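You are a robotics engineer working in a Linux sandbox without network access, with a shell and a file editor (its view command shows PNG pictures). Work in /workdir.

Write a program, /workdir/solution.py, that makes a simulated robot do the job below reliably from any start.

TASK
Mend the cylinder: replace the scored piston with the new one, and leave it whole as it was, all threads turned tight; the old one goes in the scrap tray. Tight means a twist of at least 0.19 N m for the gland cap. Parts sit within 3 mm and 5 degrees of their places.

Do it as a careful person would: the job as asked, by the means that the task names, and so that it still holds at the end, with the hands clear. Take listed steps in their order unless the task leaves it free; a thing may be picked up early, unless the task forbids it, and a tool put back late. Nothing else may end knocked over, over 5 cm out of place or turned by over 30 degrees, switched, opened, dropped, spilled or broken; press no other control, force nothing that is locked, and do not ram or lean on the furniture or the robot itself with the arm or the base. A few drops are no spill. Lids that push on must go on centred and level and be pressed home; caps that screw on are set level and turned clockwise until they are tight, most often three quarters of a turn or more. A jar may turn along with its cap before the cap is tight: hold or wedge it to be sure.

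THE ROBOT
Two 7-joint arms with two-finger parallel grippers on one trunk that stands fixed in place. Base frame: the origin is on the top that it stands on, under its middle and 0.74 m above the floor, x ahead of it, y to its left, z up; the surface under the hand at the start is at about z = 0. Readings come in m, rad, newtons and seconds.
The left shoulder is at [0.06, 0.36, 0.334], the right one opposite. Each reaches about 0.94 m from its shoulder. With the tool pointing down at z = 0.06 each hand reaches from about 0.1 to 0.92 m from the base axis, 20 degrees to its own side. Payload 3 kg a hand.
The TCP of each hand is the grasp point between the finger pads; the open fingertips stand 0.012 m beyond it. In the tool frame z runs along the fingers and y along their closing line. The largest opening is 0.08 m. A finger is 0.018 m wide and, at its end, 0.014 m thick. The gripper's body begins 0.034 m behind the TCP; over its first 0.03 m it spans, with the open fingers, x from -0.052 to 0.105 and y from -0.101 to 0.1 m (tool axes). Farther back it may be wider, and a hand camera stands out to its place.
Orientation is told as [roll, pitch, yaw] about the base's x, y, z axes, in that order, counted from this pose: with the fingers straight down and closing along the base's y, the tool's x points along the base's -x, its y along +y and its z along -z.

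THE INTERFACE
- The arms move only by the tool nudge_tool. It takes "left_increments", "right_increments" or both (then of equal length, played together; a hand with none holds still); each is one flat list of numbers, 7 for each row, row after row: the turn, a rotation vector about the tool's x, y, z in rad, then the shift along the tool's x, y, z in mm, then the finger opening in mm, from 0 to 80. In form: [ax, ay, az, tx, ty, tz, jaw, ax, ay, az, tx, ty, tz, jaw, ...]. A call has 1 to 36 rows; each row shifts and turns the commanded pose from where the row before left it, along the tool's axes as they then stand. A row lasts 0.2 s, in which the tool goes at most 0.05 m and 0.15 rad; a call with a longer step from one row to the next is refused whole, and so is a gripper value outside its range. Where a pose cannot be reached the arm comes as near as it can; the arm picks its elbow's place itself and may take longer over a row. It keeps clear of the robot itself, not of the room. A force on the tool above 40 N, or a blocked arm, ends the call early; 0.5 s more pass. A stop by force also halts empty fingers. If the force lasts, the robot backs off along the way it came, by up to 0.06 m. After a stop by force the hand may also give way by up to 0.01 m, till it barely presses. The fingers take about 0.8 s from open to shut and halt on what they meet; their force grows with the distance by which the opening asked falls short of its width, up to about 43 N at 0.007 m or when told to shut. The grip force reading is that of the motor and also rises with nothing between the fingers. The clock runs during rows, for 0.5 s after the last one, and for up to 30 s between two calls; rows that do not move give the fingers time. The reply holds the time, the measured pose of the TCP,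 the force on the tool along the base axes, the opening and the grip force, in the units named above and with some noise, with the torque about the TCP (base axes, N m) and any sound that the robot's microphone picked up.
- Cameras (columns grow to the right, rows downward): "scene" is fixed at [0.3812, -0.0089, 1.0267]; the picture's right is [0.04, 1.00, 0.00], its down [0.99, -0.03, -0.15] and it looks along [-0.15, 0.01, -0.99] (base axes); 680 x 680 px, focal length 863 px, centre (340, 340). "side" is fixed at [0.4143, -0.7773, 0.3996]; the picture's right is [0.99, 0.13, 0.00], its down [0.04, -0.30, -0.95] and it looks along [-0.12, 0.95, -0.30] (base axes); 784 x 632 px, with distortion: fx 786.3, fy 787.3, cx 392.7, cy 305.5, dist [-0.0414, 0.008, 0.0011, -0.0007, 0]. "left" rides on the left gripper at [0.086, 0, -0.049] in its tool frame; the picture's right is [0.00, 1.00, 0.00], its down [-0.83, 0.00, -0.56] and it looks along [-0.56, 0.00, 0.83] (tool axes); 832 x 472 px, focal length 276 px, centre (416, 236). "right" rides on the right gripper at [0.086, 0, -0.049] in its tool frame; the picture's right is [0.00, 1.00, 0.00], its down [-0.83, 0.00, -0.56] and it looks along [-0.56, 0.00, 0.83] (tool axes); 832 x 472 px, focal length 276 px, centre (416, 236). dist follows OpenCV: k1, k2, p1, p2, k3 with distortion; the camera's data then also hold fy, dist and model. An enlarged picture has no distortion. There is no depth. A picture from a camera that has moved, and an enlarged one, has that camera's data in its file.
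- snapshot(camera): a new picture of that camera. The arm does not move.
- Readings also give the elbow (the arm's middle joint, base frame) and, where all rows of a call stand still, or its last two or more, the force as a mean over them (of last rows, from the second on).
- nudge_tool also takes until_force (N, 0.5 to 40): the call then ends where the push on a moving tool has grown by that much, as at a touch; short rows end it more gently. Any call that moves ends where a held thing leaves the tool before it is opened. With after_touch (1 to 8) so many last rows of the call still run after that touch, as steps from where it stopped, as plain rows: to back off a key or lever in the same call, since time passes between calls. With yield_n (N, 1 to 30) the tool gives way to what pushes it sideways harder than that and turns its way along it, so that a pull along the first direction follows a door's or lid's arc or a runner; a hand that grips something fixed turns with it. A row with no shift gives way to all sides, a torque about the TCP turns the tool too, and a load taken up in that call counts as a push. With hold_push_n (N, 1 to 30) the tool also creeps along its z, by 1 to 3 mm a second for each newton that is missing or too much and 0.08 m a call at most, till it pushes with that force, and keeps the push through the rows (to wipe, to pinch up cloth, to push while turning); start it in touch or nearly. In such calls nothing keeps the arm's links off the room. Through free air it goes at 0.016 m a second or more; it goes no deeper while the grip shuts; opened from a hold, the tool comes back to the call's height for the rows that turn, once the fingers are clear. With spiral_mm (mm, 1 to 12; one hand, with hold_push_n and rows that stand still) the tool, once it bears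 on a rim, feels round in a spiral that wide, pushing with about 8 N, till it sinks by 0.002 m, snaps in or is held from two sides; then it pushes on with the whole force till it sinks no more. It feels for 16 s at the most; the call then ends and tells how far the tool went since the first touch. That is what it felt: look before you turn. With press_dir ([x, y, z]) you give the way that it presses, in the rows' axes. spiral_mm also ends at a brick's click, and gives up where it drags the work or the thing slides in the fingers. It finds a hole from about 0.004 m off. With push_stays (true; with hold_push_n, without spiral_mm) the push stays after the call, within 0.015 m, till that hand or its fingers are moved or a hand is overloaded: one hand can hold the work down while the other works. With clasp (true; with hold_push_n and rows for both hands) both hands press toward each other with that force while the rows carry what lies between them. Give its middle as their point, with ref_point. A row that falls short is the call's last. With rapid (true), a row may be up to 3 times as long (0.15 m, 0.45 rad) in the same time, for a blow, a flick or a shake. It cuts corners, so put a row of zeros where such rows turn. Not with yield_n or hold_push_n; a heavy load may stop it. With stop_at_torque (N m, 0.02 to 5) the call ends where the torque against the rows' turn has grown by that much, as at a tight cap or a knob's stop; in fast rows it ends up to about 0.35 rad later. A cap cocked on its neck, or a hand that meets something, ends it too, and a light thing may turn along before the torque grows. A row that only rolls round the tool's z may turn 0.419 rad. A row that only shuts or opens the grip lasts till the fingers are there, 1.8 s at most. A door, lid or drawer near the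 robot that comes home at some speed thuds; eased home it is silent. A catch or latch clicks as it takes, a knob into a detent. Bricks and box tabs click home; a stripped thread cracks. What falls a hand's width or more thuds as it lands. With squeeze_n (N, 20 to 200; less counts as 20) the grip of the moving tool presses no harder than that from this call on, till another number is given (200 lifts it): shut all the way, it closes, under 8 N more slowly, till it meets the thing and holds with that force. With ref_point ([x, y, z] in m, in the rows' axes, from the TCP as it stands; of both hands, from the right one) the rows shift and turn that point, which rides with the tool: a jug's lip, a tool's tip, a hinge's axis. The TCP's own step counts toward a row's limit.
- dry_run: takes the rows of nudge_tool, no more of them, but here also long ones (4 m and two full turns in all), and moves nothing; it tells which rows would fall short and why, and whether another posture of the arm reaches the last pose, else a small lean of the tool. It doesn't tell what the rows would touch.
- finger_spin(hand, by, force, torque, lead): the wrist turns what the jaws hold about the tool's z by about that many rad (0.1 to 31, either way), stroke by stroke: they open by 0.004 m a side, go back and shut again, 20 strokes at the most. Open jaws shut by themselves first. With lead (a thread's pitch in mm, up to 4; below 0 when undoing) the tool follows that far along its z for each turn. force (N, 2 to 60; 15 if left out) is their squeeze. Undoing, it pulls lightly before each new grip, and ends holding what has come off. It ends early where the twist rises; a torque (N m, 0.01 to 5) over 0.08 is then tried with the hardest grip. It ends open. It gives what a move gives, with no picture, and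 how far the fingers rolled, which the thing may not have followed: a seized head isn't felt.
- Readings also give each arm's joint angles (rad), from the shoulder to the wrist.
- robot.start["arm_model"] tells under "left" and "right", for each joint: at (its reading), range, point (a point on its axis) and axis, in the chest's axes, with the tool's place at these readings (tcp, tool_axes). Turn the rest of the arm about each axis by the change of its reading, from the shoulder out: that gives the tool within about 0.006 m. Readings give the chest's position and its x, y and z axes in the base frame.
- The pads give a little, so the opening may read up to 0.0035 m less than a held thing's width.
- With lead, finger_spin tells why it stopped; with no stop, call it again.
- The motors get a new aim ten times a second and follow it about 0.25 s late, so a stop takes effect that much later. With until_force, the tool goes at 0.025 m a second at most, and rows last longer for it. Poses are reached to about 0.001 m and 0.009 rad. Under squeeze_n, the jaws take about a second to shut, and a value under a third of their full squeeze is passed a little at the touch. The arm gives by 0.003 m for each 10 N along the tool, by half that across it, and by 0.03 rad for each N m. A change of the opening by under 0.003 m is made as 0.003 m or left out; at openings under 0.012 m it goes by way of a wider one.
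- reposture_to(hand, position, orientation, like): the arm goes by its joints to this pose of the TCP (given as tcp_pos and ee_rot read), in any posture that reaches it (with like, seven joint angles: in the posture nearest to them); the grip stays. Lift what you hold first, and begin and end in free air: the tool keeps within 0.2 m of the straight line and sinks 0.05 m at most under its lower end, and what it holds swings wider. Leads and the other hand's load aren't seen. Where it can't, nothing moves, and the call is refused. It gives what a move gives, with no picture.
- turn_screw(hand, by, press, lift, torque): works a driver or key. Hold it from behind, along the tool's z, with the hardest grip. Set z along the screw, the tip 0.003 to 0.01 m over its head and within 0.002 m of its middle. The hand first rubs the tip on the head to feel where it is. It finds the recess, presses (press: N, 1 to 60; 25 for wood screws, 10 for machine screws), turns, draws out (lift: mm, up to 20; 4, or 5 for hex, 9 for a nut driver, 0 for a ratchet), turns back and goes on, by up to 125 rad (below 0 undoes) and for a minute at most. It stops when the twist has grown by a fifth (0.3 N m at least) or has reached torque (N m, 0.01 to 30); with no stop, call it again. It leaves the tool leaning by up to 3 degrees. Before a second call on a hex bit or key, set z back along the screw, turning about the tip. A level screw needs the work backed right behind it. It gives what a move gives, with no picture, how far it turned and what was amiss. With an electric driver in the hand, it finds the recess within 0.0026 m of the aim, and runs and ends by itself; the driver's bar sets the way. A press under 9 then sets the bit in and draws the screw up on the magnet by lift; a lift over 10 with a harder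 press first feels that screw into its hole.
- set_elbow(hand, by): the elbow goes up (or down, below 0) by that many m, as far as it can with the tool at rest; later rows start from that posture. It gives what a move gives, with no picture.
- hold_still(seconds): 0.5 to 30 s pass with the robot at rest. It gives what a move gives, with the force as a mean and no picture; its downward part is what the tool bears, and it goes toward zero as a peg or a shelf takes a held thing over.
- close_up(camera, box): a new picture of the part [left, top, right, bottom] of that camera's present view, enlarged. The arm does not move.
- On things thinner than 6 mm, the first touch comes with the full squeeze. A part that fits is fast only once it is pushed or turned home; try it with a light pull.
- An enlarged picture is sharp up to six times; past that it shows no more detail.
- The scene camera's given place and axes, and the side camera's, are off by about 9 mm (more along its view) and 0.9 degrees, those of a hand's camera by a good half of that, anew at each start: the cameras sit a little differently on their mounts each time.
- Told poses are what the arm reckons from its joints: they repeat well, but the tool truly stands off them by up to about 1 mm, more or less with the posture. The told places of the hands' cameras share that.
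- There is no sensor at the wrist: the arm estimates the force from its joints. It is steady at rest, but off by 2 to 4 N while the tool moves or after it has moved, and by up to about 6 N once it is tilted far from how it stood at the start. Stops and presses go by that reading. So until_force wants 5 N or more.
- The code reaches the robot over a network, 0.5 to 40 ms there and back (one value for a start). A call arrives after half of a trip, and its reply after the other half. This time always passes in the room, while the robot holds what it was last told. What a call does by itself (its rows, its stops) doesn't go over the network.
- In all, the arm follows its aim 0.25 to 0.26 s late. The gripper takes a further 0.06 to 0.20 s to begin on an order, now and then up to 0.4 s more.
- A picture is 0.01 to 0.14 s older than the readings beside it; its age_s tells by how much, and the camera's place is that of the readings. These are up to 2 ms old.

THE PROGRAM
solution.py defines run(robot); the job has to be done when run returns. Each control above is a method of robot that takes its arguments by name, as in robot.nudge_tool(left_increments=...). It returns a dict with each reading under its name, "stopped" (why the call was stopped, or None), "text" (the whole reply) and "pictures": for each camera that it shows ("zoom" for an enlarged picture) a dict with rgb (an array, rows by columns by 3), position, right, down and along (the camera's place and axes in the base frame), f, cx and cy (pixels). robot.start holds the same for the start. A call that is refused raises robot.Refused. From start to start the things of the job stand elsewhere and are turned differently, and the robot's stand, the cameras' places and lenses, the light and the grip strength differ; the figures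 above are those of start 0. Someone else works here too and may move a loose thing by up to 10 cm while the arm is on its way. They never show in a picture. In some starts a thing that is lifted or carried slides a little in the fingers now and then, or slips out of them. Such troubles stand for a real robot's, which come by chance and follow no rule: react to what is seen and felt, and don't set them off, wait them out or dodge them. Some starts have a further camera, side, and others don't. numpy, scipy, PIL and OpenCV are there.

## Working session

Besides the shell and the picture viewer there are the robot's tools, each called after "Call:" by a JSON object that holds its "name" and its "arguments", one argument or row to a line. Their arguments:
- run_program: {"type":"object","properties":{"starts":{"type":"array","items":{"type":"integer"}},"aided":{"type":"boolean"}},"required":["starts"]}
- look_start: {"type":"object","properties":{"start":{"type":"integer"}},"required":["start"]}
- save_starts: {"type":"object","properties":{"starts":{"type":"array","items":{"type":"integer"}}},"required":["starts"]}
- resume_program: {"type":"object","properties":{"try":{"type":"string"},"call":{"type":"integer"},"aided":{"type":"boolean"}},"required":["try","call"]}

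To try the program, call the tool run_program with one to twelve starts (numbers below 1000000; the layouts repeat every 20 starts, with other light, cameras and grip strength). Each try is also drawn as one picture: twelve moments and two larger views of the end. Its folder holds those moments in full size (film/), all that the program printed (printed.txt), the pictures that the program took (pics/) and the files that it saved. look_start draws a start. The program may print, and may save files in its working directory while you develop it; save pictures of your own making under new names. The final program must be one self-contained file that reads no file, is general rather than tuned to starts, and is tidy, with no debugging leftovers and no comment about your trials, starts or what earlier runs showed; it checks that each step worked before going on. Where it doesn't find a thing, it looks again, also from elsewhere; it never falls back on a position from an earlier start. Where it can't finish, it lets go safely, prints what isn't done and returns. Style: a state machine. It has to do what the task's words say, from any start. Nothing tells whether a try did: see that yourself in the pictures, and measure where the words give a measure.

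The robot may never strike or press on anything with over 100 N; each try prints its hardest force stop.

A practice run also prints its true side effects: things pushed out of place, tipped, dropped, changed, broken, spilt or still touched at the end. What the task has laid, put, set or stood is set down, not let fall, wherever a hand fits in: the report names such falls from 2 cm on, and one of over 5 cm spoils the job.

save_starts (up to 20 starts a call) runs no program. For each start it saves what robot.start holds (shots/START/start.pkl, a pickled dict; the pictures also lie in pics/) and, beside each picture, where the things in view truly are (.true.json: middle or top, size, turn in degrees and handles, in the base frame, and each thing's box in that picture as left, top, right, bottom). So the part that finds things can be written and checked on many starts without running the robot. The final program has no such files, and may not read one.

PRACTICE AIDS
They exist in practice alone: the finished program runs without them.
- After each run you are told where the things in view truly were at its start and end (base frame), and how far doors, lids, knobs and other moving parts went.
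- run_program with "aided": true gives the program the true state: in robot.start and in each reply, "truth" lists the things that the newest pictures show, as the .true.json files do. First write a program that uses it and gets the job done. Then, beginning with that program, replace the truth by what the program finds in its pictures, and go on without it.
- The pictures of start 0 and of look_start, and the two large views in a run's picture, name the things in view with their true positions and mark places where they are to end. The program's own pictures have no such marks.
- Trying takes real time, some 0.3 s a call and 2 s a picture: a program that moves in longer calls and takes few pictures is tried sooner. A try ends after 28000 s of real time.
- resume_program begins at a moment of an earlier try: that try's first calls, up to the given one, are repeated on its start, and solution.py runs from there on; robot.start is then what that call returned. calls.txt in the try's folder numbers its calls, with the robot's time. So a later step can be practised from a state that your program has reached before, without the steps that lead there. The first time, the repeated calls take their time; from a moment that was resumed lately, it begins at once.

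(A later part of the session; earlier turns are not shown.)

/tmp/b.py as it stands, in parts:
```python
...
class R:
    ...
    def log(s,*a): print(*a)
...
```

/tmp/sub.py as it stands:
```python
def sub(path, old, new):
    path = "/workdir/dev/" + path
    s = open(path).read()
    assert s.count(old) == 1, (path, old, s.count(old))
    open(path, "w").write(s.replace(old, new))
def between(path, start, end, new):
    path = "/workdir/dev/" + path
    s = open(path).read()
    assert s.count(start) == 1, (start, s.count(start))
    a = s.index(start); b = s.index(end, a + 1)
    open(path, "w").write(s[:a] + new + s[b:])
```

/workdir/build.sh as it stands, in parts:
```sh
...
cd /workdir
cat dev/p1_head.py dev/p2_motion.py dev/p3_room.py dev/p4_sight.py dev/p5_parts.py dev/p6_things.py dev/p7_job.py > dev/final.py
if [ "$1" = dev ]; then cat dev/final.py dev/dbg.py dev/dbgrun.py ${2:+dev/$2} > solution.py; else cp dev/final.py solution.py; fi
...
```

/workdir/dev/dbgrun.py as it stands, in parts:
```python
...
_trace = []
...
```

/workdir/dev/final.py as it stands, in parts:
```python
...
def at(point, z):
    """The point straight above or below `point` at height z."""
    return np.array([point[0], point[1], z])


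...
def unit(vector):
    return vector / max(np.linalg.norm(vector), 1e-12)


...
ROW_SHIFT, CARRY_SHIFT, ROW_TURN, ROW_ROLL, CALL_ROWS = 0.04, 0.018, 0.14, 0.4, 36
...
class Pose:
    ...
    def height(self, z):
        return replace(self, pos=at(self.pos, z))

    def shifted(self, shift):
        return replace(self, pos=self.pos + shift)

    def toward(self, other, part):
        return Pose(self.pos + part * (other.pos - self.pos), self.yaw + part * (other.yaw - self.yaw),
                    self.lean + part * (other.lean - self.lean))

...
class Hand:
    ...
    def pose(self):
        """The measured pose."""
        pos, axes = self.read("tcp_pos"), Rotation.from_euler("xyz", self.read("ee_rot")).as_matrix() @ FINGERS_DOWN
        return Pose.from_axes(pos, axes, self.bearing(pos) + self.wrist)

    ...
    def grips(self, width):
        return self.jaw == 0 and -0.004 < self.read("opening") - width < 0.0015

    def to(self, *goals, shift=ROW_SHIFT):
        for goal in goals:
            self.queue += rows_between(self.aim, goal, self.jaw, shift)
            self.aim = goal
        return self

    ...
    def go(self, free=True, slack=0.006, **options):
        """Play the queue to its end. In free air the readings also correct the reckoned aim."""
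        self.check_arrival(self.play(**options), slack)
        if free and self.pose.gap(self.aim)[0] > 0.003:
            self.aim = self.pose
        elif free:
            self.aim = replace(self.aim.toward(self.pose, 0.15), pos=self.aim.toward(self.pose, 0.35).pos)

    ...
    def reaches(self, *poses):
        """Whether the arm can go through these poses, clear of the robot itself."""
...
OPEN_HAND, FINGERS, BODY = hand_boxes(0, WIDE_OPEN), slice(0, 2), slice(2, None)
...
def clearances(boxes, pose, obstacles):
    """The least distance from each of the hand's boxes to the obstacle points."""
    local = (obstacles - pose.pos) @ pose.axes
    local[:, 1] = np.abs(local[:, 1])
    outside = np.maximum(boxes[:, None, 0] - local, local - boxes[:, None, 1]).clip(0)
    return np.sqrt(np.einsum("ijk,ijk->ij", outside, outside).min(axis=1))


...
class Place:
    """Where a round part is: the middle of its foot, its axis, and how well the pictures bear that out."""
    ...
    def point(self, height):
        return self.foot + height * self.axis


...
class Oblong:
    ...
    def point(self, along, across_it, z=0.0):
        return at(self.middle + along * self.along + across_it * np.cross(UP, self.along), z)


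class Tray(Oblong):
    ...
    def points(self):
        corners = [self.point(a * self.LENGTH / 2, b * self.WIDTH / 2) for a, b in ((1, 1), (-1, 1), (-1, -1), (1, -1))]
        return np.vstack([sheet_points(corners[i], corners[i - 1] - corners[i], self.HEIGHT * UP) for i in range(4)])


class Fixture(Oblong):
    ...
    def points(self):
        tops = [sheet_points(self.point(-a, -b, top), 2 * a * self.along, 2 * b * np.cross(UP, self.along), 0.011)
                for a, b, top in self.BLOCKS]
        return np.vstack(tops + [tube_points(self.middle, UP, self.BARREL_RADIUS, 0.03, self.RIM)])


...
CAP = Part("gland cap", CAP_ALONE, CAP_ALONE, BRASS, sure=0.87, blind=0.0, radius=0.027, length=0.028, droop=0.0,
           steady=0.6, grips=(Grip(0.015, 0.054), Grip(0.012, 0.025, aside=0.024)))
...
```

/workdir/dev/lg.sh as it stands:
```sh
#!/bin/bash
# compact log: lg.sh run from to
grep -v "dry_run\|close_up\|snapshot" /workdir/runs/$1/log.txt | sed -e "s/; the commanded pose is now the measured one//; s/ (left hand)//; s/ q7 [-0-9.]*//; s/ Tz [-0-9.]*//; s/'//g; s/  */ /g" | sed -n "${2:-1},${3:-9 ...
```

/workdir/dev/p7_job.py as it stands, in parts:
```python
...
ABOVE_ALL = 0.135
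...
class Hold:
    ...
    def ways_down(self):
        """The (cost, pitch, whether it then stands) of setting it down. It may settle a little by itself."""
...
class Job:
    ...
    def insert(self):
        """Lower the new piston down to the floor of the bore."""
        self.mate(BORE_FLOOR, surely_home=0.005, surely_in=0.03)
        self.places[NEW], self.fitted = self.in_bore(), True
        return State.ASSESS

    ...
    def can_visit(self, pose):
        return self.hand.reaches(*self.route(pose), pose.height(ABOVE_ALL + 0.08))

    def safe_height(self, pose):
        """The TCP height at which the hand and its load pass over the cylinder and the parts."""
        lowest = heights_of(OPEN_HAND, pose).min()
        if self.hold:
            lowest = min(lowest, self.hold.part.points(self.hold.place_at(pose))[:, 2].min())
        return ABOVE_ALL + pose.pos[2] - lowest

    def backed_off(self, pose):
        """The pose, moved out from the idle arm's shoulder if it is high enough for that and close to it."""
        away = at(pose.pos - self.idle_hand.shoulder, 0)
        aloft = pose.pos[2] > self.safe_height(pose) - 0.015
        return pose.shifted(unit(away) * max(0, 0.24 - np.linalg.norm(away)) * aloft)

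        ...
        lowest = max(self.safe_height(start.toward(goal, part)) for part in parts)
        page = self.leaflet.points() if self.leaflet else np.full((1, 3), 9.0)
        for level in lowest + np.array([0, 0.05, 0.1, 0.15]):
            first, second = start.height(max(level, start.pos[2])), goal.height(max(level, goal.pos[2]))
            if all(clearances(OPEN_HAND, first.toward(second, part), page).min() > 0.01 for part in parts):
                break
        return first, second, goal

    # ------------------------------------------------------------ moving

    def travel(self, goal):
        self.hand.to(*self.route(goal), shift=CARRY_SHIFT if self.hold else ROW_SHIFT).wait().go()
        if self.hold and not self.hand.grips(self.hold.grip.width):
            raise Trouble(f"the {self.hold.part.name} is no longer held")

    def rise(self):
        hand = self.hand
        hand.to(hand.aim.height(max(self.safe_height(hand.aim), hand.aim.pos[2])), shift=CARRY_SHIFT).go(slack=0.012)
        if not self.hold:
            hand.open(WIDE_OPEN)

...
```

```bash
cd /workdir; dev/lg.sh 037_start604 1 2000 230 | grep -v "fit_level\|fit_fallen" | sed -n 20,140p
```

```text
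23 l {squeeze_n: 200} t 33.7 [0.2845, -0.0998, 0.0903] [-0.003, 0.0, 2.443] F [0.6, -1.7, 1.4] op 0.0542 33.3 
24 l t 36.9 [0.285, -0.0998, 0.0913] [-0.004, -0.002, 1.257] F [0.7, 0.5, 0.4] op 0.0542 33.2 
25 l t 40.6 [0.2843, -0.0998, 0.0911] [0.0, 0.002, 2.435] F [-0.7, -1.8, -1.3] op 0.0653 0.1 
26 l {squeeze_n: 200} t 42.2 [0.2845, -0.1, 0.0913] [-0.002, 0.002, 2.438] F [-0.8, -1.8, 0.1] op 0.054 33.0 
27 l t 45.4 [0.285, -0.0997, 0.0924] [-0.004, 0.0, 1.255] F [1.0, -1.5, 0.6] op 0.054 32.8 
28 l t 48.9 [0.2843, -0.0994, 0.0924] [-0.002, 0.0, 2.434] F [-0.4, -0.7, 1.0] op 0.065 0.1 
29 l {squeeze_n: 200} t 50.3 [0.2841, -0.0996, 0.0924] [-0.002, 0.0, 2.436] F [-1.1, -1.4, 1.3] op 0.054 33.0 
30 l t 53.5 [0.2852, -0.0992, 0.0938] [-0.002, -0.004, 1.253] F [1.5, 1.0, 0.5] op 0.054 32.7 
31 l t 57.0 [0.2841, -0.1001, 0.0939] [-0.002, 0.002, 2.43] F [-0.1, -1.7, -0.2] op 0.065 0.0 
32 l {squeeze_n: 200} t 58.7 [0.2845, -0.0999, 0.094] [-0.001, 0.002, 2.441] F [-0.3, -2.6, -0.1] op 0.054 32.6 
33 l t 61.9 [0.2848, -0.0997, 0.0951] [-0.002, -0.002, 1.25] F [-0.7, 0.1, -0.8] op 0.054 32.7 
34 l {until_force: 10} t 63.6 [0.2847, -0.0996, 0.1029] [-0.002, -0.004, 1.246] F [-0.6, -0.9, -1.0] op 0.054 33.1 
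35 l t 64.7 [0.2844, -0.0991, 0.1515] [-0.002, -0.004, 1.246] F [1.0, -1.1, -1.0] op 0.054 33.1 
== put_down wanted None cpu 3.1
 choose cost 3.69 pos [0.4606 0.2016 0.0308] yaw 1.18 pitch 1.00 grip (0.015, 0.054) then 1.18 
63 l t 73.2 [0.4606, 0.2015, 0.1662] [-0.002, 1.002, 1.174] F [2.7, 0.5, 0.1] op 0.0537 32.9 
 !!! gland cap world [ 0.284 -0.1 0.148] -> [0.459 0.199 0.165] rel [0.001 0. 0.003] -> [0.001 0.001 0.003] tilt 57 yaw -15.0
64 l t 74.5 [0.4605, 0.2013, 0.0761] [-0.002, 1.002, 1.173] F [1.6, 0.7, 0.1] op 0.0537 33.1 
65 l {until_force: 6} t 79.1 [0.4612, 0.2016, 0.0312] [-0.002, 1.002, 1.174] F [2.8, -0.1, 2.1] op 0.0537 33.0 stopped in row 21: TOUCH 
66 l t 82.2 [0.4608, 0.2019, 0.161] [-0.002, 1.0, 1.174] F [2.7, -0.2, 0.0] op 0.0698 0.1 
 !!! gland cap world [0.459 0.199 0.03 ] -> [0.46 0.172 0.013] rel [0.001 0.001 0.003] -> [-0.109 -0.011 0.103] tilt 0 yaw 45.0
== assess wanted None cpu 3.9
67 l t 87.0 [0.3, -0.0303, 0.3599] [0.002, 0.178, -0.005] F [1.0, -2.1, -1.0] op 0.0798 0.0 
 cap_on_cylinder foot [ 0.2804 -0.096 0.0516] axis [0. 0. 1.] tilt 0 score 0.05 
== take wanted scored piston cpu 4.7
 choose cost 0.06 pos [ 0.2843 -0.1 0.106 ] yaw 0.00 pitch 0.00 grip (0.08, 0.014) then None 
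75 l t 89.8 [0.2838, -0.1004, 0.1573] [-0.002, 0.003, 0.003] F [-0.3, -3.8, 0.6] op 0.0798 0.1 
76 l t 91.2 [0.2844, -0.0999, 0.1573] [-0.002, 0.003, 0.003] F [-1.7, -3.2, 0.0] op 0.0305 0.1 
77 l {until_force: 7.0} t 96.3 [0.2846, -0.1005, 0.1058] [-0.002, 0.003, 0.003] F [-0.3, -1.2, 0.0] op 0.0305 0.0 
78 l {squeeze_n: 200} t 97.2 [0.2846, -0.1005, 0.1058] [-0.002, 0.003, 0.003] F [-0.4, -1.1, 0.0] op 0.014 32.6 
79 l t 99.1 [0.284, -0.1006, 0.2154] [-0.002, 0.003, 0.002] F [-1.1, -1.3, -1.9] op 0.014 33.5 
== scrap wanted scored piston cpu 4.8
 choose cost 0.00 pos [0.3208 0.1241 0.084 ] yaw 0.00 pitch 0.00 grip (0.08, 0.014) then None 
81 l t 102.8 [0.3202, 0.1242, 0.2153] [-0.002, -0.003, 0.003] F [-0.8, -2.4, -1.0] op 0.014 33.1 
83 l t 103.9 [0.3212, 0.1245, 0.1295] [0.002, -0.002, 0.002] F [0.4, -2.3, -1.3] op 0.014 33.0 
84 l {until_force: 6} t 108.6 [0.3211, 0.1249, 0.084] [0.002, 0.0, 0.002] F [0.2, -1.1, 1.0] op 0.014 32.8 stopped in row 21: TOUCH 
85 l t 110.9 [0.3207, 0.1253, 0.1473] [0.0, -0.002, 0.003] F [1.3, -1.5, 0.4] op 0.03 0.0 
== assess wanted scored piston cpu 5.0
86 l t 113.8 [0.2998, -0.0309, 0.3601] [0.0, 0.182, -0.002] F [-0.2, -1.3, -0.4] op 0.0795 0.1 
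 cap_on_cylinder foot [ 0.2942 -0.1117 0.0712] axis [0. 0. 1.] tilt 0 score 0.05 
== take wanted new piston cpu 5.7
 choose cost 0.78 pos [ 0.1734 -0.2541 0.08 ] yaw -2.36 pitch -0.18 grip (0.08, 0.014) then None 
118 l t 120.1 [0.1733, -0.2538, 0.1316] [0.002, -0.18, -2.36] F [0.8, -1.1, -0.8] op 0.0795 0.0 
121 l t 121.2 [0.1734, -0.2537, 0.1317] [0.002, -0.18, -2.36] F [0.8, -1.1, -0.8] op 0.0795 0.1 
122 l t 122.3 [0.1734, -0.2537, 0.1317] [0.002, -0.18, -2.36] F [0.9, -1.1, -0.9] op 0.03 0.0 
123 l {until_force: 7.0} t 127.4 [0.1723, -0.2546, 0.079] [0.002, -0.18, -2.36] F [-0.2, -0.3, 0.8] op 0.03 0.0 
124 l {squeeze_n: 200} t 128.6 [0.1724, -0.2546, 0.0789] [0.0, -0.18, -2.36] F [-0.2, 0.0, 1.1] op 0.0138 32.6 
125 l t 130.7 [0.1721, -0.2547, 0.203] [0.002, -0.18, -2.36] F [1.7, -1.4, -2.1] op 0.0138 33.3 
 XXX Stuck(the arm fell short)
== recover wanted new piston cpu 6.3
126 l t 131.4 [0.1719, -0.2546, 0.2026] [0.002, -0.18, -2.36] F [1.6, -1.5, -2.1] op 0.0138 33.0 
127 l t 132.1 [0.1719, -0.2546, 0.2027] [0.002, -0.18, -2.36] F [1.5, -1.6, -2.1] op 0.0138 33.3 
 XXX Stuck(the arm fell short)
== release wanted new piston cpu 6.3
128 l {until_force: 7.0} t 139.8 [0.1712, -0.2545, 0.0964] [0.002, -0.18, -2.36] F [0.3, -2.6, -0.1] op 0.0138 32.8 
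129 l {until_force: 7.0} t 142.0 [0.1709, -0.2552, 0.079] [0.002, -0.18, -2.36] F [0.2, -1.6, 0.7] op 0.0138 33.1 stopped in row 8: TOUCH 
130 l t 144.2 [0.1709, -0.2543, 0.1488] [0.002, -0.18, -2.36] F [-0.2, 0.2, -0.5] op 0.0297 0.1 
== assess wanted new piston cpu 6.3
131 l t 149.9 [0.3003, -0.0294, 0.3602] [0.006, 0.18, 0.004] F [0.3, -2.7, 0.4] op 0.08 0.1 
 cap_on_cylinder foot [ 0.2817 -0.1131 0.0834] axis [0. 0. 1.] tilt 0 score 0.05 
142 l t 166.4 [0.3641, -0.2396, 0.3397] [0.0, 0.452, -0.002] F [0.4, -0.2, 0.7] op 0.08 0.0 
 fit_jointly new piston foot [ 0.1704 -0.2526 0.0032] axis [0. 0. 1.] tilt 0 score 0.74 centre [ 0.1704 -0.2526 0.0502]
== take wanted new piston cpu 32.7
 XXX Trouble(the hand has no way to get there with the new piston)
== recover wanted new piston cpu 33.4
233 l t 180.9 [0.364, -0.2395, 0.3397] [0.0, 0.45, 0.0] F [0.4, -0.2, 0.7] op 0.08 0.1 
== assess wanted new piston cpu 33.4
234 l t 182.8 [0.2992, -0.0306, 0.3605] [-0.003, 0.185, 0.003] F [0.3, -2.6, 0.6] op 0.08 0.1 
 cap_on_cylinder foot [ 0.2819 -0.1131 0.0816] axis [0. 0. 1.] tilt 0 score 0.05 
245 l t 196.9 [0.3842, -0.1686, 0.3398] [0.005, 0.452, 0.0] F [-0.4, -0.4, -1.6] op 0.08 0.0 
 fit_jointly new piston foot [ 0.1707 -0.2527 0.0031] axis [0. 0. 1.] tilt 0 score 0.80 centre [ 0.1707 -0.2527 0.0501]
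== take wanted new piston cpu 56.8
 XXX Trouble(the hand has no way to get there with the new piston)
== recover wanted new piston cpu 57.5
336 l t 210.6 [0.3842, -0.1683, 0.3401] [0.003, 0.45, 0.002] F [-0.4, -0.4, -1.6] op 0.08 0.0 
== assess wanted new piston cpu 57.5
337 l t 212.5 [0.3005, -0.0296, 0.3598] [-0.002, 0.18, 0.003] F [1.3, -1.8, 0.8] op 0.08 0.1 
 cap_on_cylinder foot [ 0.2804 -0.1109 0.0916] axis [0. 0. 1.] tilt 0 score 0.05 
348 l t 227.2 [0.3208, -0.207, 0.3403] [0.003, 0.454, 0.002] F [0.6, -0.8, -0.8] op 0.08 0.1 
356 l t 240.0 [0.3802, 0.1941, 0.3405] [0.0, 0.448, 0.005] F [1.2, -1.8, -1.2] op 0.08 0.0 
 fit_jointly new piston foot [ 0.171 -0.2562 0. ] axis [0. 0. 1.] tilt 0 score 0.81 centre [ 0.171 -0.2562 0.047 ]
 fit_jointly new piston foot [ 0.1709 -0.2559 0. ] axis [0. 0. 1.] tilt 0 score 0.86 centre [ 0.1709 -0.2559 0.047 ]
== take wanted new piston cpu 100.1
 choose cost 1.28 pos [ 0.1709 -0.2559 0.08 ] yaw -1.96 pitch -0.36 grip (0.08, 0.014) then None 
410 l t 265.7 [0.1708, -0.2561, 0.1328] [0.002, -0.365, -1.965] F [0.4, 0.0, 0.1] op 0.08 0.0 
413 l t 266.9 [0.1706, -0.2546, 0.1329] [0.002, -0.365, -1.965] F [0.9, -0.8, 0.7] op 0.08 0.0 
414 l t 268.0 [0.1706, -0.2547, 0.1329] [0.0, -0.363, -1.965] F [0.9, -0.8, 0.8] op 0.0297 0.2 
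415 l {until_force: 7.0} t 273.1 [0.1709, -0.2539, 0.0793] [0.0, -0.365, -1.965] F [0.7, -1.4, 0.4] op 0.0297 0.0 
416 l {squeeze_n: 200} t 274.2 [0.1709, -0.2539, 0.0792] [0.002, -0.363, -1.965] F [0.6, -1.7, 0.4] op 0.0138 32.3 
417 l t 276.4 [0.1704, -0.254, 0.2144] [0.0, -0.363, -1.965] F [-1.0, -0.4, -1.7] op 0.0138 32.7 
== insert wanted new piston cpu 100.9
 choose cost 0.16 pos [ 0.2843 -0.1 0.106 ] yaw -1.57 pitch -0.36 grip (0.08, 0.014) then None 
419 l t 279.5 [0.2844, -0.1001, 0.2152] [-0.005, -0.356, -1.571] F [1.0, -1.2, -0.9] op 0.0138 32.7 
420 l {until_force: 8} t 287.2 [0.2847, -0.1014, 0.1099] [-0.002, -0.358, -1.571] F [0.8, -2.3, -1.8] op 0.0138 32.7 
421 l {until_force: 8} t 288.9 [0.2846, -0.1016, 0.1053] [-0.002, -0.358, -1.571] F [0.6, -1.6, 1.2] op 0.0138 33.2 stopped in row 6: TOUCH 
422 l t 291.0 [0.2839, -0.1015, 0.1489] [-0.002, -0.358, -1.573] F [0.2, -2.2, 0.2] op 0.0297 0.1 
== assess wanted new piston cpu 101.0
423 l t 295.8 [0.2997, -0.0317, 0.3603] [0.002, 0.181, -0.002] F [-1.1, -0.7, -0.1] op 0.08 0.1 
 cap_on_cylinder foot [ 0.2869 -0.1029 0.0772] axis [0. 0. 1.] tilt 0 score 0.05 
== take wanted gland cap cpu 101.7
 choose cost 1.67 pos [0.4576 0.1734 0.0159] yaw -1.18 pitch -0.18 grip (0.015, 0.054) then None 
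429 l t 300.3 [0.4577, 0.1729, 0.0674] [0.0, -0.181, -1.178] F [0.4, -0.8, -1.1] op 0.08 0.1 
 !!! gland cap world [0.46 0.172 0.013] -> [0.532 0.196 0.013] rel [-0.22 0.203 0.313] -> [0.003 0.077 0.055] tilt 0 yaw 46.0
 XXX Trouble(the gland cap is not where it was)
== recover wanted gland cap cpu 102.2
432 l t 301.3 [0.4577, 0.173, 0.0676] [0.0, -0.181, -1.176] F [0.4, -0.9, -1.2] op 0.08 0.1 
433 l t 302.8 [0.4576, 0.1736, 0.1488] [0.002, -0.18, -1.176] F [-1.0, -1.9, -2.4] op 0.08 0.1 
== assess wanted gland cap cpu 102.2
434 l t 306.1 [0.2992, -0.0299, 0.3599] [0.0, 0.176, -0.002] F [-0.8, -0.7, -0.5] op 0.08 0.1 
 cap_on_cylinder foot [ 0.2874 -0.1038 0.0738] axis [0. 0. 1.] tilt 0 score 0.05 
== take wanted gland cap cpu 102.9
 choose cost 1.10 pos [0.5297 0.198 0.0159] yaw -1.57 pitch -0.18 grip (0.015, 0.054) then None 
440 l t 311.4 [0.5305, 0.1977, 0.0684] [-0.002, -0.176, -1.571] F [-0.2, -1.4, -0.4] op 0.08 0.1 
443 l t 312.6 [0.5323, 0.1964, 0.0685] [-0.002, -0.176, -1.571] F [0.2, -2.3, -0.1] op 0.08 0.1 
446 l t 313.8 [0.5323, 0.1964, 0.0685] [-0.002, -0.176, -1.571] F [0.1, -2.2, -0.3] op 0.08 0.1 
447 l t 314.7 [0.5318, 0.1962, 0.0684] [-0.002, -0.176, -1.571] F [-0.1, -1.5, -0.4] op 0.07 0.2 
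448 l {until_force: 7.0} t 319.8 [0.5318, 0.1963, 0.0158] [-0.002, -0.176, -1.571] F [1.0, -2.1, 2.1] op 0.07 0.1 
449 l {squeeze_n: 200} t 321.4 [0.5318, 0.1963, 0.0158] [-0.002, -0.176, -1.571] F [0.5, -2.1, 2.2] op 0.0545 32.6 
450 l t 323.6 [0.531, 0.1973, 0.1511] [-0.002, -0.176, -1.569] F [-0.2, -2.4, -1.8] op 0.0545 32.7 
== seat wanted gland cap cpu 103.6
 choose cost 1.23 pos [ 0.2843 -0.1 0.0944] yaw -1.57 pitch -0.18 grip (0.015, 0.054) then None 
```

```bash
cd /workdir; dev/lg.sh 037_start614 1 3000 230 | grep -v "fit_level\|fit_fallen" | sed -n 20,200p
```

```text
25 l {until_force: 7.0} t 32.6 [0.2353, -0.1, 0.0928] [-0.002, 0.0, 2.386] F [0.4, -2.5, 0.6] op 0.07 0.1 
26 l {squeeze_n: 200} t 34.0 [0.2356, -0.0997, 0.0928] [-0.002, 0.0, 2.386] F [-0.1, -2.7, 1.2] op 0.054 34.4 
27 l t 37.1 [0.2361, -0.1006, 0.0952] [-0.005, 0.005, 1.201] F [1.3, -3.3, 2.2] op 0.054 33.7 
28 l t 40.8 [0.2353, -0.0995, 0.0935] [-0.002, 0.0, 2.379] F [-1.4, -1.4, 1.7] op 0.065 0.1 
29 l {squeeze_n: 200} t 42.4 [0.2354, -0.0994, 0.0936] [-0.002, 0.0, 2.386] F [-0.7, -0.7, 0.7] op 0.054 34.2 
30 l t 45.6 [0.236, -0.1006, 0.0966] [-0.005, 0.005, 1.201] F [0.1, -1.9, 0.4] op 0.054 33.8 
31 l {until_force: 10} t 46.9 [0.2359, -0.1006, 0.0966] [-0.007, 0.005, 1.203] F [2.4, -4.3, -2.1] op 0.054 34.2 stopped in row 4: TOUCH 
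32 l t 51.0 [0.2353, -0.0997, 0.0947] [0.0, 0.0, 2.379] F [-1.5, -0.8, 0.3] op 0.065 0.2 
33 l {squeeze_n: 200} t 52.6 [0.2355, -0.0996, 0.0947] [0.0, 0.0, 2.388] F [-0.4, 0.3, 0.3] op 0.054 34.3 
34 l t 55.8 [0.2361, -0.1007, 0.0978] [-0.006, 0.003, 1.206] F [-1.8, 0.3, 6.4] op 0.054 33.7 
35 l {until_force: 10} t 57.4 [0.236, -0.1007, 0.0978] [-0.007, 0.002, 1.206] F [0.8, -3.9, -1.3] op 0.054 33.6 stopped in row 5: TOUCH 
36 l t 61.5 [0.2354, -0.0996, 0.0948] [-0.002, 0.004, 2.377] F [0.8, -0.6, -0.6] op 0.065 0.0 
37 l {squeeze_n: 200} t 62.9 [0.2355, -0.0995, 0.0947] [-0.002, 0.004, 2.384] F [0.6, -0.9, 0.1] op 0.0542 33.7 
38 l t 66.0 [0.2357, -0.1008, 0.0971] [-0.004, 0.004, 1.199] F [-0.2, -1.0, 7.2] op 0.0542 34.3 
39 l {until_force: 10} t 67.7 [0.2357, -0.1003, 0.1017] [-0.002, -0.001, 1.197] F [3.0, -4.4, -3.0] op 0.0542 34.1 
40 l t 68.8 [0.2354, -0.0994, 0.1508] [0.0, 0.0, 1.197] F [-0.6, -1.1, -1.7] op 0.0542 33.9 
== put_down wanted None cpu 3.7
 choose cost 3.82 pos [ 0.4584 -0.3206 0.0314] yaw -2.75 pitch 1.00 grip (0.015, 0.054) then -2.75 
73 l t 72.1 [0.2732, -0.1377, 0.1897] [-0.019, -0.167, 0.522] F [-1.0, -1.7, 0.5] op 0.006 0.1 stopped in row 10: the held thing left the tool [heard: thud]
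 !!! gland cap world [ 0.235 -0.099 0.145] -> [ 0.487 -0.296 0.015] rel [-0. 0.001 0.006] -> [-0.076 -0.24 0.195] tilt 176 yaw 116.0
 !!! leaflet world [ 0.521 -0.02 0.133] -> [ 0.543 -0.013 0.133] rel [-0.178 -0.237 0.018] -> [-0.283 -0.024 0.106] tilt 0 yaw -77.0
 XXX Trouble(stopped in row 10: the held thing left the tool)
== recover wanted None cpu 4.6
74 l t 72.8 [0.2731, -0.1376, 0.1897] [-0.019, -0.167, 0.526] F [-1.1, -1.4, 0.5] op 0.0 24.8 
 !!! gland cap world [ 0.487 -0.296 0.015] -> [ 0.479 -0.298 0.013] rel [-0.076 -0.24 0.195] -> [-0.067 -0.238 0.195] tilt 180 yaw 163.0
== assess wanted None cpu 4.6
75 l t 76.0 [0.3, -0.0301, 0.3601] [0.002, 0.182, -0.004] F [-0.2, -1.5, -1.0] op 0.08 0.1 
 cap_on_cylinder foot [ 0.2379 -0.091 0.0646] axis [0. 0. 1.] tilt 0 score 0.05 
82 l t 82.0 [0.3306, -0.1736, 0.3403] [0.0, 0.447, -0.003] F [0.0, 1.8, 1.1] op 0.08 0.1 
 cap_on_cylinder foot [ 0.2242 -0.0756 -0.0915] axis [0. 0. 1.] tilt 0 score 0.06 
 fit_jointly gland cap foot [ 0.4752 -0.2957 0.0345] axis [-0.03 0.05 -1. ] tilt 177 score 0.93 centre [ 0.4748 -0.295 0.0205]
== take wanted scored piston cpu 17.0
 choose cost 0.06 pos [ 0.2356 -0.0994 0.106 ] yaw 0.00 pitch 0.00 grip (0.08, 0.014) then None 
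87 l t 91.9 [0.2355, -0.0986, 0.1578] [0.0, 0.002, -0.004] F [-0.5, -1.2, 1.4] op 0.08 0.1 
88 l t 93.0 [0.2355, -0.0988, 0.1586] [0.0, 0.002, -0.005] F [0.1, -0.8, 0.1] op 0.03 0.0 
89 l {until_force: 7.0} t 98.1 [0.2356, -0.0994, 0.1067] [0.002, 0.002, -0.005] F [0.5, -1.7, -0.1] op 0.03 0.0 
90 l {squeeze_n: 200} t 99.2 [0.2356, -0.0995, 0.1066] [0.0, 0.002, -0.005] F [0.5, -2.4, 0.6] op 0.014 34.4 
91 l t 101.1 [0.2347, -0.099, 0.2158] [-0.002, 0.004, -0.005] F [-1.1, -1.8, -1.7] op 0.014 34.0 
== scrap wanted scored piston cpu 17.1
 choose cost 0.14 pos [0.2729 0.1258 0.084 ] yaw 0.00 pitch 0.00 grip (0.08, 0.014) then None 
93 l t 104.7 [0.2732, 0.1262, 0.2155] [0.0, 0.0, 0.0] F [-0.3, -1.0, -1.0] op 0.014 33.6 
95 l t 105.9 [0.2734, 0.1258, 0.1296] [0.002, -0.002, 0.002] F [0.8, -1.0, -0.8] op 0.014 34.3 
96 l {until_force: 6} t 110.3 [0.2736, 0.1253, 0.0856] [0.005, -0.002, 0.003] F [-1.4, -1.3, 0.8] op 0.014 34.5 stopped in row 20: TOUCH 
97 l t 112.6 [0.2733, 0.1255, 0.1476] [-0.002, 0.0, 0.002] F [-0.2, -1.4, -0.1] op 0.03 0.1 
== assess wanted scored piston cpu 17.3
98 l t 115.7 [0.3006, -0.0292, 0.36] [0.003, 0.183, 0.002] F [-1.1, -1.3, 0.0] op 0.08 0.1 
 cap_on_cylinder foot [ 0.2347 -0.1148 0.0842] axis [0. 0. 1.] tilt 0 score 0.05 
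105 l t 122.7 [0.3304, -0.1728, 0.3399] [-0.004, 0.45, -0.003] F [-0.3, 1.5, -0.3] op 0.08 0.1 
 cap_on_cylinder foot [ 0.2218 -0.0936 0.0934] axis [0. 0. 1.] tilt 0 score 0.05 
 fit_jointly gland cap foot [ 0.4775 -0.297 0.0283] axis [-0.03 0.04 -1. ] tilt 177 score 0.94 centre [ 0.4772 -0.2965 0.0143]
== take wanted new piston cpu 31.1
 choose cost 0.00 pos [ 0.2495 -0.1952 0.08 ] yaw 0.00 pitch 0.00 grip (0.08, 0.014) then None 
110 l t 133.5 [0.2499, -0.1953, 0.1324] [0.0, 0.002, 0.0] F [-1.0, 0.1, -0.9] op 0.08 0.0 
113 l t 134.5 [0.2504, -0.1939, 0.1322] [0.0, 0.002, 0.0] F [-0.9, -1.3, -0.2] op 0.08 0.0 
114 l t 135.8 [0.2504, -0.1939, 0.1322] [0.0, 0.002, 0.0] F [-0.7, -1.6, -0.2] op 0.0296 0.1 
115 l {until_force: 7.0} t 140.9 [0.2508, -0.1934, 0.0805] [0.0, 0.002, 0.0] F [0.4, -1.7, 0.1] op 0.0296 0.0 
116 l {squeeze_n: 200} t 141.8 [0.2509, -0.1933, 0.0804] [0.0, 0.002, 0.0] F [1.0, -2.1, -0.4] op 0.014 33.5 
117 l t 143.9 [0.2504, -0.1934, 0.216] [0.0, 0.004, 0.0] F [0.3, -1.9, -1.5] op 0.014 33.9 
== insert wanted new piston cpu 31.5
 choose cost 0.06 pos [ 0.2356 -0.0994 0.106 ] yaw 0.00 pitch 0.00 grip (0.08, 0.014) then None 
119 l t 146.0 [0.2361, -0.0994, 0.2148] [-0.003, 0.004, 0.0] F [-0.8, -2.2, -1.4] op 0.014 33.9 
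120 l {until_force: 8} t 153.8 [0.2363, -0.0996, 0.1125] [-0.002, 0.0, 0.0] F [1.3, -2.4, -2.9] op 0.014 33.8 
121 l {until_force: 8} t 155.7 [0.2367, -0.0997, 0.1066] [0.0, 0.002, 0.0] F [1.6, -0.1, 0.3] op 0.014 34.1 stopped in row 7: TOUCH 
122 l t 157.6 [0.2359, -0.0994, 0.1469] [-0.002, 0.003, 0.0] F [-0.5, -1.5, -1.0] op 0.0298 0.0 
== assess wanted new piston cpu 31.6
123 l t 160.5 [0.2997, -0.0294, 0.3603] [-0.004, 0.177, 0.0] F [0.5, -0.8, -0.6] op 0.08 0.1 
 cap_on_cylinder foot [ 0.236 -0.098 0.1083] axis [0. 0. 1.] tilt 0 score 0.04 
129 l t 167.8 [0.3303, -0.1728, 0.3401] [0.003, 0.448, -0.002] F [-0.1, 1.9, -1.1] op 0.08 0.1 
 cap_on_cylinder foot [ 0.2368 -0.0994 0.1003] axis [0. 0. 1.] tilt 0 score 0.05 
 fit_jointly gland cap foot [ 0.4775 -0.2972 0.0283] axis [-0.03 0.03 -1. ] tilt 177 score 0.94 centre [ 0.477 -0.2968 0.0143]
== take wanted gland cap cpu 46.8
 choose cost 13.01 pos [ 0.4769 -0.2968 0.0172] yaw 0.39 pitch -0.45 grip (0.015, 0.054) then None 
134 l t 181.1 [0.4773, -0.2964, 0.0697] [0.0, -0.45, 0.393] F [0.8, -2.6, -1.2] op 0.08 0.2 
137 l t 182.3 [0.4771, -0.2988, 0.0696] [0.0, -0.451, 0.391] F [-0.6, -0.7, 0.5] op 0.08 0.1 
138 l t 183.2 [0.4771, -0.2988, 0.0695] [0.0, -0.451, 0.391] F [-0.7, -0.8, 0.6] op 0.07 0.1 
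139 l {until_force: 7.0} t 188.3 [0.4771, -0.2987, 0.0175] [0.0, -0.451, 0.391] F [0.9, -2.1, 0.7] op 0.07 0.0 
140 l {squeeze_n: 200} t 189.9 [0.4771, -0.2987, 0.0176] [0.0, -0.451, 0.391] F [0.9, -1.8, 0.3] op 0.054 34.2 
 !!! new piston world [ 0.249 -0.195 0.047] -> [ 0.235 -0.1 0.073] rel [ 0.073 -0.035 0.133] -> [ 0.109 0.276 -0.114] tilt 0 yaw 16.0
 !!! scored piston world [ 0.235 -0.1 0.073] -> [0.273 0.126 0.051] rel [0.033 0.054 0.112] -> [ 0.01 0.47 -0.042] tilt 0 yaw -90.0
141 l t 192.0 [0.4764, -0.2986, 0.152] [0.002, -0.449, 0.391] F [-0.2, -2.0, -1.0] op 0.054 33.8 
== put_down wanted gland cap cpu 47.5
 choose cost 17.34 pos [0.3827 0.3611 0.028 ] yaw 0.39 pitch 1.02 grip (0.015, 0.054) then -2.75 
213 l t 202.8 [0.4039, 0.2048, 0.2662] [0.003, 0.668, 0.396] F [0.1, 0.4, -2.1] op 0.054 34.3 
 !!! gland cap world [ 0.478 -0.298 0.148] -> [0.4 0.204 0.262] rel [ 0. -0. 0.004] -> [0. 0.001 0.006] tilt 116 yaw 141.0
214 l t 206.6 [0.3818, 0.3612, 0.1638] [0.002, 1.019, 0.395] F [1.7, 2.3, -0.8] op 0.054 33.8 
 !!! gland cap world [0.4 0.204 0.262] -> [0.377 0.36 0.162] rel [0. 0.001 0.006] -> [0.001 0.001 0.005] tilt 96 yaw 119.0
215 l t 207.7 [0.382, 0.3612, 0.0736] [0.003, 1.019, 0.396] F [1.7, 2.6, -3.1] op 0.054 33.9 
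216 l {until_force: 6} t 212.0 [0.382, 0.3607, 0.0297] [0.007, 1.019, 0.398] F [0.2, 2.4, -0.1] op 0.054 33.1 stopped in row 19: TOUCH 
217 l t 214.9 [0.3811, 0.3611, 0.1614] [0.003, 1.018, 0.394] F [0.6, 2.3, -2.2] op 0.07 0.1 
 !!! gland cap world [0.377 0.359 0.028] -> [0.382 0.356 0.027] rel [0.001 0. 0.005] -> [-0.114 -0.005 0.072] tilt 90 yaw 112.0
== assess wanted gland cap cpu 50.5
218 l t 218.6 [0.2992, -0.0306, 0.36] [0.002, 0.181, 0.0] F [-0.5, 0.9, 0.1] op 0.08 0.0 
 cap_on_cylinder foot [ 0.2357 -0.1024 0.0896] axis [0. 0. 1.] tilt 0 score 0.04 
224 l t 226.5 [0.331, -0.1733, 0.3393] [0.002, 0.449, -0.002] F [0.3, 0.1, 1.0] op 0.08 0.1 
 cap_on_cylinder foot [ 0.2333 -0.093 0.0721] axis [0. 0. 1.] tilt 0 score 0.05 
 fit_jointly gland cap foot [0.3764 0.3506 0.0323] axis [ 0.92 0.38 -0.02] tilt 91 score 0.88 centre [0.3893 0.356 0.0321]
== take wanted gland cap cpu 68.1
 CHAOS flip: reversed grip
 choose cost 4.20 pos [0.3875 0.3552 0.0391] yaw 0.39 pitch -0.45 grip (0.015, 0.054) then None 
230 l t 243.0 [0.3867, 0.3551, 0.0905] [-0.004, -0.454, 0.398] F [-1.1, -1.1, 0.3] op 0.08 0.0 
233 l t 245.9 [0.3793, 0.3516, 0.0905] [0.0, -0.446, 1.019] F [-1.8, -0.5, 1.1] op 0.08 0.0 
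 XXX Trouble(the gland cap is not where it was)
== recover wanted gland cap cpu 69.5
236 l t 247.1 [0.3793, 0.3517, 0.0905] [0.0, -0.446, 1.019] F [-2.1, -0.7, 1.1] op 0.08 0.1 
237 l t 248.4 [0.3789, 0.3518, 0.1501] [0.0, -0.443, 1.018] F [0.2, -2.5, -0.6] op 0.08 0.1 
== assess wanted gland cap cpu 69.5
238 l t 250.1 [0.3698, 0.3068, 0.1797] [0.066, -0.381, 0.881] F [-0.2, -1.3, -0.4] op 0.08 0.1 
 XXX Stuck(the arm fell short)
== untangle wanted gland cap cpu 69.5
239 l reposture_to {hand: left, position: [0.3, -0.03, 0.36], orientation: [0.0, 0.18, 0.0], like: [0.53, 0.12, 0.05, 1.84, -0.0, 1.18, 0.59]} t 254.3 [0.2998, -0.0301, 0.3604] [-0.003, 0.181, -0.003] F [-0.4, -0.9, 0.2] op 0.08 0
== assess wanted gland cap cpu 69.5
240 l t 255.2 [0.3004, -0.03, 0.3596] [0.0, 0.178, 0.005] F [-1.4, -0.1, -0.4] op 0.08 0.2 
 cap_on_cylinder foot [ 0.2352 -0.0963 0.1163] axis [0. 0. 1.] tilt 0 score 0.04 
246 l t 263.3 [0.3848, -0.1685, 0.3386] [0.0, 0.449, -0.002] F [-0.3, 0.4, -1.5] op 0.08 0.0 
 cap_on_cylinder foot [ 0.2437 -0.1032 0.1085] axis [0. 0. 1.] tilt 0 score 0.05 
 fit_jointly gland cap foot [0.3773 0.3516 0.0314] axis [ 0.91 0.41 -0.03] tilt 92 score 0.85 centre [0.3901 0.3573 0.031 ]
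== take wanted gland cap cpu 88.5
 choose cost 3.09 pos [0.391 0.3577 0.031 ] yaw 0.42 pitch 0.95 grip (0.015, 0.054) then None 
251 l t 280.6 [0.3905, 0.3586, 0.0839] [0.005, 0.949, 0.426] F [0.8, 1.2, -1.9] op 0.08 0.1 
254 l t 281.9 [0.3858, 0.3587, 0.0834] [0.003, 0.948, 0.388] F [1.3, 0.4, -1.8] op 0.08 0.1 
257 l t 283.2 [0.3853, 0.3579, 0.0834] [0.005, 0.948, 0.381] F [1.6, 2.0, -1.9] op 0.08 0.1 
258 l t 284.1 [0.3854, 0.3579, 0.0839] [0.005, 0.948, 0.381] F [1.1, 1.7, -2.2] op 0.07 0.1 
259 l {until_force: 7.0} t 289.2 [0.3859, 0.3584, 0.0325] [0.007, 0.948, 0.381] F [0.7, 2.9, -1.3] op 0.07 0.0 
260 l {squeeze_n: 200} t 290.8 [0.386, 0.3584, 0.0325] [0.005, 0.948, 0.381] F [0.9, 2.9, -1.3] op 0.0536 33.9 
261 l t 292.9 [0.3858, 0.3586, 0.1637] [0.002, 0.95, 0.377] F [0.2, 2.1, -3.5] op 0.0536 34.4 
== put_down wanted gland cap cpu 89.5
 choose cost 15.53 pos [ 0.38 -0.162 0.027] yaw -1.57 pitch 0.92 grip (0.015, 0.054) then -1.57 
294 l t 304.9 [0.3806, -0.1617, 0.1618] [-0.005, 0.918, -1.573] F [1.5, 0.8, 0.4] op 0.0532 32.8 
295 l t 306.0 [0.3803, -0.1621, 0.0723] [-0.002, 0.918, -1.571] F [1.3, -1.1, 0.8] op 0.0532 32.8 
296 l {until_force: 6} t 309.9 [0.3807, -0.1612, 0.0337] [-0.003, 0.92, -1.573] F [1.3, -0.1, 1.5] op 0.0532 32.7 stopped in row 17: TOUCH 
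297 l t 312.6 [0.3808, -0.1612, 0.1567] [-0.005, 0.918, -1.572] F [1.1, -0.6, 0.5] op 0.0702 0.0 
 !!! gland cap world [ 0.381 -0.157 0.027] -> [ 0.377 -0.158 0.027] rel [-0.003 0. 0.007] -> [-0.101 -0.003 0.081] tilt 90 yaw 1.0
== assess wanted gland cap cpu 93.6
298 l t 317.6 [0.3001, -0.03, 0.3601] [0.002, 0.176, -0.004] F [-0.5, -2.0, -2.0] op 0.08 0.1 
 cap_on_cylinder foot [ 0.2352 -0.0995 0.0986] axis [0. 0. 1.] tilt 0 score 0.04 
304 l t 324.9 [0.3845, -0.168, 0.3396] [-0.004, 0.45, 0.003] F [0.1, 1.7, 0.5] op 0.08 0.1 
 cap_on_cylinder foot [ 0.242 -0.1024 0.1038] axis [0. 0. 1.] tilt 0 score 0.05 
 fit_jointly gland cap foot [ 0.3777 -0.1702 0.027 ] axis [-0. 1. 0.01] tilt 89 score 0.86 centre [ 0.3776 -0.1562 0.0271]
== take wanted gland cap cpu 106.1
 choose cost 6.30 pos [ 0.3776 -0.1552 0.0312] yaw -1.57 pitch -0.18 grip (0.015, 0.054) then None 
309 l t 335.9 [0.3774, -0.1544, 0.0829] [0.004, -0.178, -1.569] F [-1.9, 0.6, 0.7] op 0.08 0.0 
312 l t 337.2 [0.3782, -0.1538, 0.083] [0.004, -0.178, -1.56] F [-1.5, 0.2, 0.3] op 0.08 0.0 
313 l t 338.1 [0.3782, -0.1538, 0.083] [0.004, -0.178, -1.56] F [-1.4, 0.3, 0.3] op 0.07 0.1 
314 l {until_force: 7.0} t 343.2 [0.378, -0.1552, 0.0314] [0.005, -0.176, -1.56] F [-0.3, -0.5, -1.4] op 0.07 0.0 
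315 l {squeeze_n: 200} t 344.6 [0.3785, -0.1548, 0.0313] [-0.002, -0.181, -1.56] F [-1.4, 0.2, -1.0] op 0.0538 34.1 
316 l t 346.7 [0.378, -0.1548, 0.1663] [-0.003, -0.183, -1.56] F [0.6, 0.9, -1.9] op 0.0538 33.5 
== put_down wanted gland cap cpu 106.6
 choose cost 6.16 pos [ 0.3787 -0.203 0.0259] yaw -1.96 pitch 0.98 grip (0.015, 0.054) then None 
318 l t 355.0 [0.3789, -0.2032, 0.1608] [0.004, 0.981, -1.958] F [-0.3, -1.8, 0.4] op 0.0538 33.7 
 !!! gland cap world [ 0.377 -0.157 0.162] -> [ 0.381 -0.2 0.157] rel [-0.001 -0.001 0.005] -> [-0.001 0.001 0.005] tilt 23 yaw -88.0
319 l t 356.1 [0.3785, -0.204, 0.0706] [-0.003, 0.983, -1.967] F [0.6, -0.3, 1.1] op 0.0538 33.3 
320 l {until_force: 6} t 360.8 [0.3787, -0.2039, 0.0257] [-0.005, 0.983, -1.969] F [0.5, -0.8, 0.7] op 0.054 33.6 stopped in row 21: TOUCH 
 !!! gland cap world [ 0.38 -0.2 0.067] -> [ 0.381 -0.2 0.022] rel [-0.001 -0. 0.006] -> [-0.001 0.001 0.006] tilt 20 yaw -88.0
321 l t 363.7 [0.3794, -0.2028, 0.1595] [-0.007, 0.981, -1.969] F [1.0, -1.8, -0.4] op 0.07 0.1 
 !!! gland cap world [ 0.381 -0.2 0.022] -> [ 0.377 -0.188 0.013] rel [-0.001 0.001 0.006] -> [-0.115 -0.007 0.092] tilt 0 yaw -95.0
== assess wanted gland cap cpu 111.4
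322 l t 369.4 [0.2998, -0.0305, 0.3605] [0.002, 0.178, 0.0] F [-0.1, 0.4, 0.2] op 0.08 0.1 
 cap_on_cylinder foot [ 0.2349 -0.0958 0.1176] axis [0. 0. 1.] tilt 0 score 0.04 
== take wanted gland cap cpu 112.4
 choose cost 0.00 pos [ 0.3779 -0.1883 0.015 ] yaw 0.00 pitch 0.00 grip (0.015, 0.054) then None 
328 l t 373.2 [0.378, -0.1882, 0.067] [-0.002, 0.003, 0.0] F [-0.8, 0.2, 0.1] op 0.08 0.0 
 !!! gland cap world [ 0.377 -0.188 0.013] -> [ 0.306 -0.205 0.013] rel [-0.138 -0.158 0.328] -> [ 0.072 -0.017 0.054] tilt 0 yaw -92.0
 XXX Trouble(the gland cap is not where it was)
== recover wanted gland cap cpu 112.9
331 l t 374.2 [0.3781, -0.1881, 0.0672] [-0.002, 0.003, 0.0] F [-0.7, 0.2, 0.1] op 0.08 0.1 
 !!! gland cap world [ 0.306 -0.205 0.013] -> [ 0.281 -0.21 0.013] rel [ 0.072 -0.017 0.054] -> [ 0.097 -0.022 0.055] tilt 0 yaw -92.0
332 l t 375.7 [0.3781, -0.1877, 0.1479] [-0.002, 0.005, 0.002] F [-0.3, -1.4, -1.2] op 0.08 0.0 
== assess wanted gland cap cpu 112.9
333 l t 378.0 [0.2998, -0.0313, 0.3602] [0.005, 0.176, 0.002] F [-0.5, -1.1, -0.3] op 0.08 0.0 
 cap_on_cylinder foot [ 0.2566 -0.1079 0.1597] axis [0. 0. 1.] tilt 0 score 0.14 
== take wanted gland cap cpu 114.0
 choose cost 0.89 pos [ 0.2804 -0.2093 0.015 ] yaw -3.93 pitch 0.00 grip (0.015, 0.054) then None 
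339 l t 386.7 [0.2799, -0.2088, 0.0659] [-0.004, -0.004, 2.36] F [-1.8, -0.5, 0.4] op 0.08 0.0 
342 l t 387.8 [0.2821, -0.2094, 0.0665] [-0.004, -0.004, 2.36] F [-1.4, -0.9, 1.8] op 0.08 0.1 
343 l t 388.7 [0.2821, -0.2094, 0.0664] [-0.004, -0.004, 2.351] F [-1.4, 0.1, 1.7] op 0.07 0.0 
344 l {until_force: 7.0} t 393.8 [0.2823, -0.2091, 0.015] [-0.005, -0.004, 2.351] F [-1.7, -0.7, 0.5] op 0.07 0.1 
345 l {squeeze_n: 200} t 395.4 [0.2821, -0.2091, 0.0149] [-0.005, -0.003, 2.356] F [-1.9, -0.4, 1.0] op 0.0542 34.0 
346 l t 397.5 [0.2815, -0.2098, 0.15] [-0.003, -0.002, 2.356] F [-0.9, -2.0, -1.4] op 0.0542 34.1 
== seat wanted gland cap cpu 114.5
 choose cost 1.18 pos [ 0.2356 -0.0994 0.0935] yaw -3.93 pitch 0.00 grip (0.015, 0.054) then None 
348 l t 400.0 [0.2358, -0.0991, 0.15] [-0.002, 0.0, 2.358] F [-1.0, -0.2, -1.1] op 0.0542 33.9 
```

```bash
cd /workdir; cat > /tmp/e.py <<'EOF'
import sys; sys.path.insert(0,'/tmp')
from sub import *
sub("p7_job.py", """        return self.hand.reaches(*self.route(pose), pose.height(ABOVE_ALL + 0.08))
""", """        return self.hand.reaches(*self.route(pose), *self.way_up(pose, ABOVE_ALL + 0.08))
""")
between("p7_job.py", "    def backed_off(self, pose):", "    # ------------------------------------------------------------ moving", '''    def way_up(self, pose, level):
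        """Up to a level; close to the idle arm's shoulder, the last stretch leads away from that."""
        away = at(pose.pos - self.idle_hand.shoulder, 0)
        room, top = 0.24 - np.linalg.norm(away), pose.height(max(level, pose.pos[2]))
        return [top] if room <= 0 else [pose.height(max(level - 0.03, pose.pos[2])), top.shifted(unit(away) * room)]

    def route(self, goal):
        """Up, across and down; higher where the leaflet is in the way."""
        *climb, start = self.way_up(self.hand.aim, self.safe_height(self.hand.aim))
        parts = np.linspace(0, 1, 12)
        lowest = max(self.safe_height(start.toward(goal, part)) for part in parts)
        page = self.leaflet.points() if self.leaflet else np.full((1, 3), 9.0)
        for level in lowest + np.array([0, 0.05, 0.1, 0.15]):
            first, second = start.height(max(level, start.pos[2])), goal.height(max(level, goal.pos[2]))
            if all(clearances(OPEN_HAND, first.toward(second, part), page).min() > 0.01 for part in parts):
                break
        return *climb, first, second, goal

''')
sub("p7_job.py", """        hand.to(hand.aim.height(max(self.safe_height(hand.aim), hand.aim.pos[2])), shift=CARRY_SHIFT).go(slack=0.012)
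""", """        hand.to(*self.way_up(hand.aim, self.safe_height(hand.aim)), shift=CARRY_SHIFT).go(slack=0.012)
""")
EOF
python3 /tmp/e.py
cat > dev/chaos_flip.py <<'EOF'


def CHAOS(job, spy):
    """make the cap end upside down on the table, by two regrips with a reversed belief"""
    stage = [0]
    put_down, grips_on = job.put_down, job.grips_on
    def fake_grips(part, place):
        if part is CAP and stage[0] in (0, 1) and place.upright:
            stage[0] = 1
            return [o for o in grips_on(part, place) if abs(o.pose.pitch + 0.45) < 0.01] or grips_on(part, place)
        if part is CAP and stage[0] in (2, 3) and place.tilted:
            stage[0] = 3
            fake = Place(place.point(0.027), -place.axis)
            spy.log("   CHAOS flip: reversed grip"); _trace.append("REV")
            return [o for o in grips_on(part, fake) if o.grip is CAP.grips[0]]
        return grips_on(part, place)
    def flipping():
        h = job.hold
        if h.part is CAP and stage[0] == 1:
            stage[0] = 2
            ways = [(c, p, True) for c, p, s in h.ways_down() if not s]
            h.ways_down = lambda: ways
            _trace.append("LAY")
        elif h.part is CAP and stage[0] == 3:
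            stage[0] = 4
            h.place = Place(h.place.point(0.027), -h.place.axis); _trace.append("FLIP")
        return put_down()
    job.put_down, job.grips_on = flipping, fake_grips
EOF
./build.sh dev; python3 /tmp/b.py | grep -c choose; python3 --version; ./build.sh dev chaos_flip.py
```

```text
built
20
Python 3.13.15
built
```

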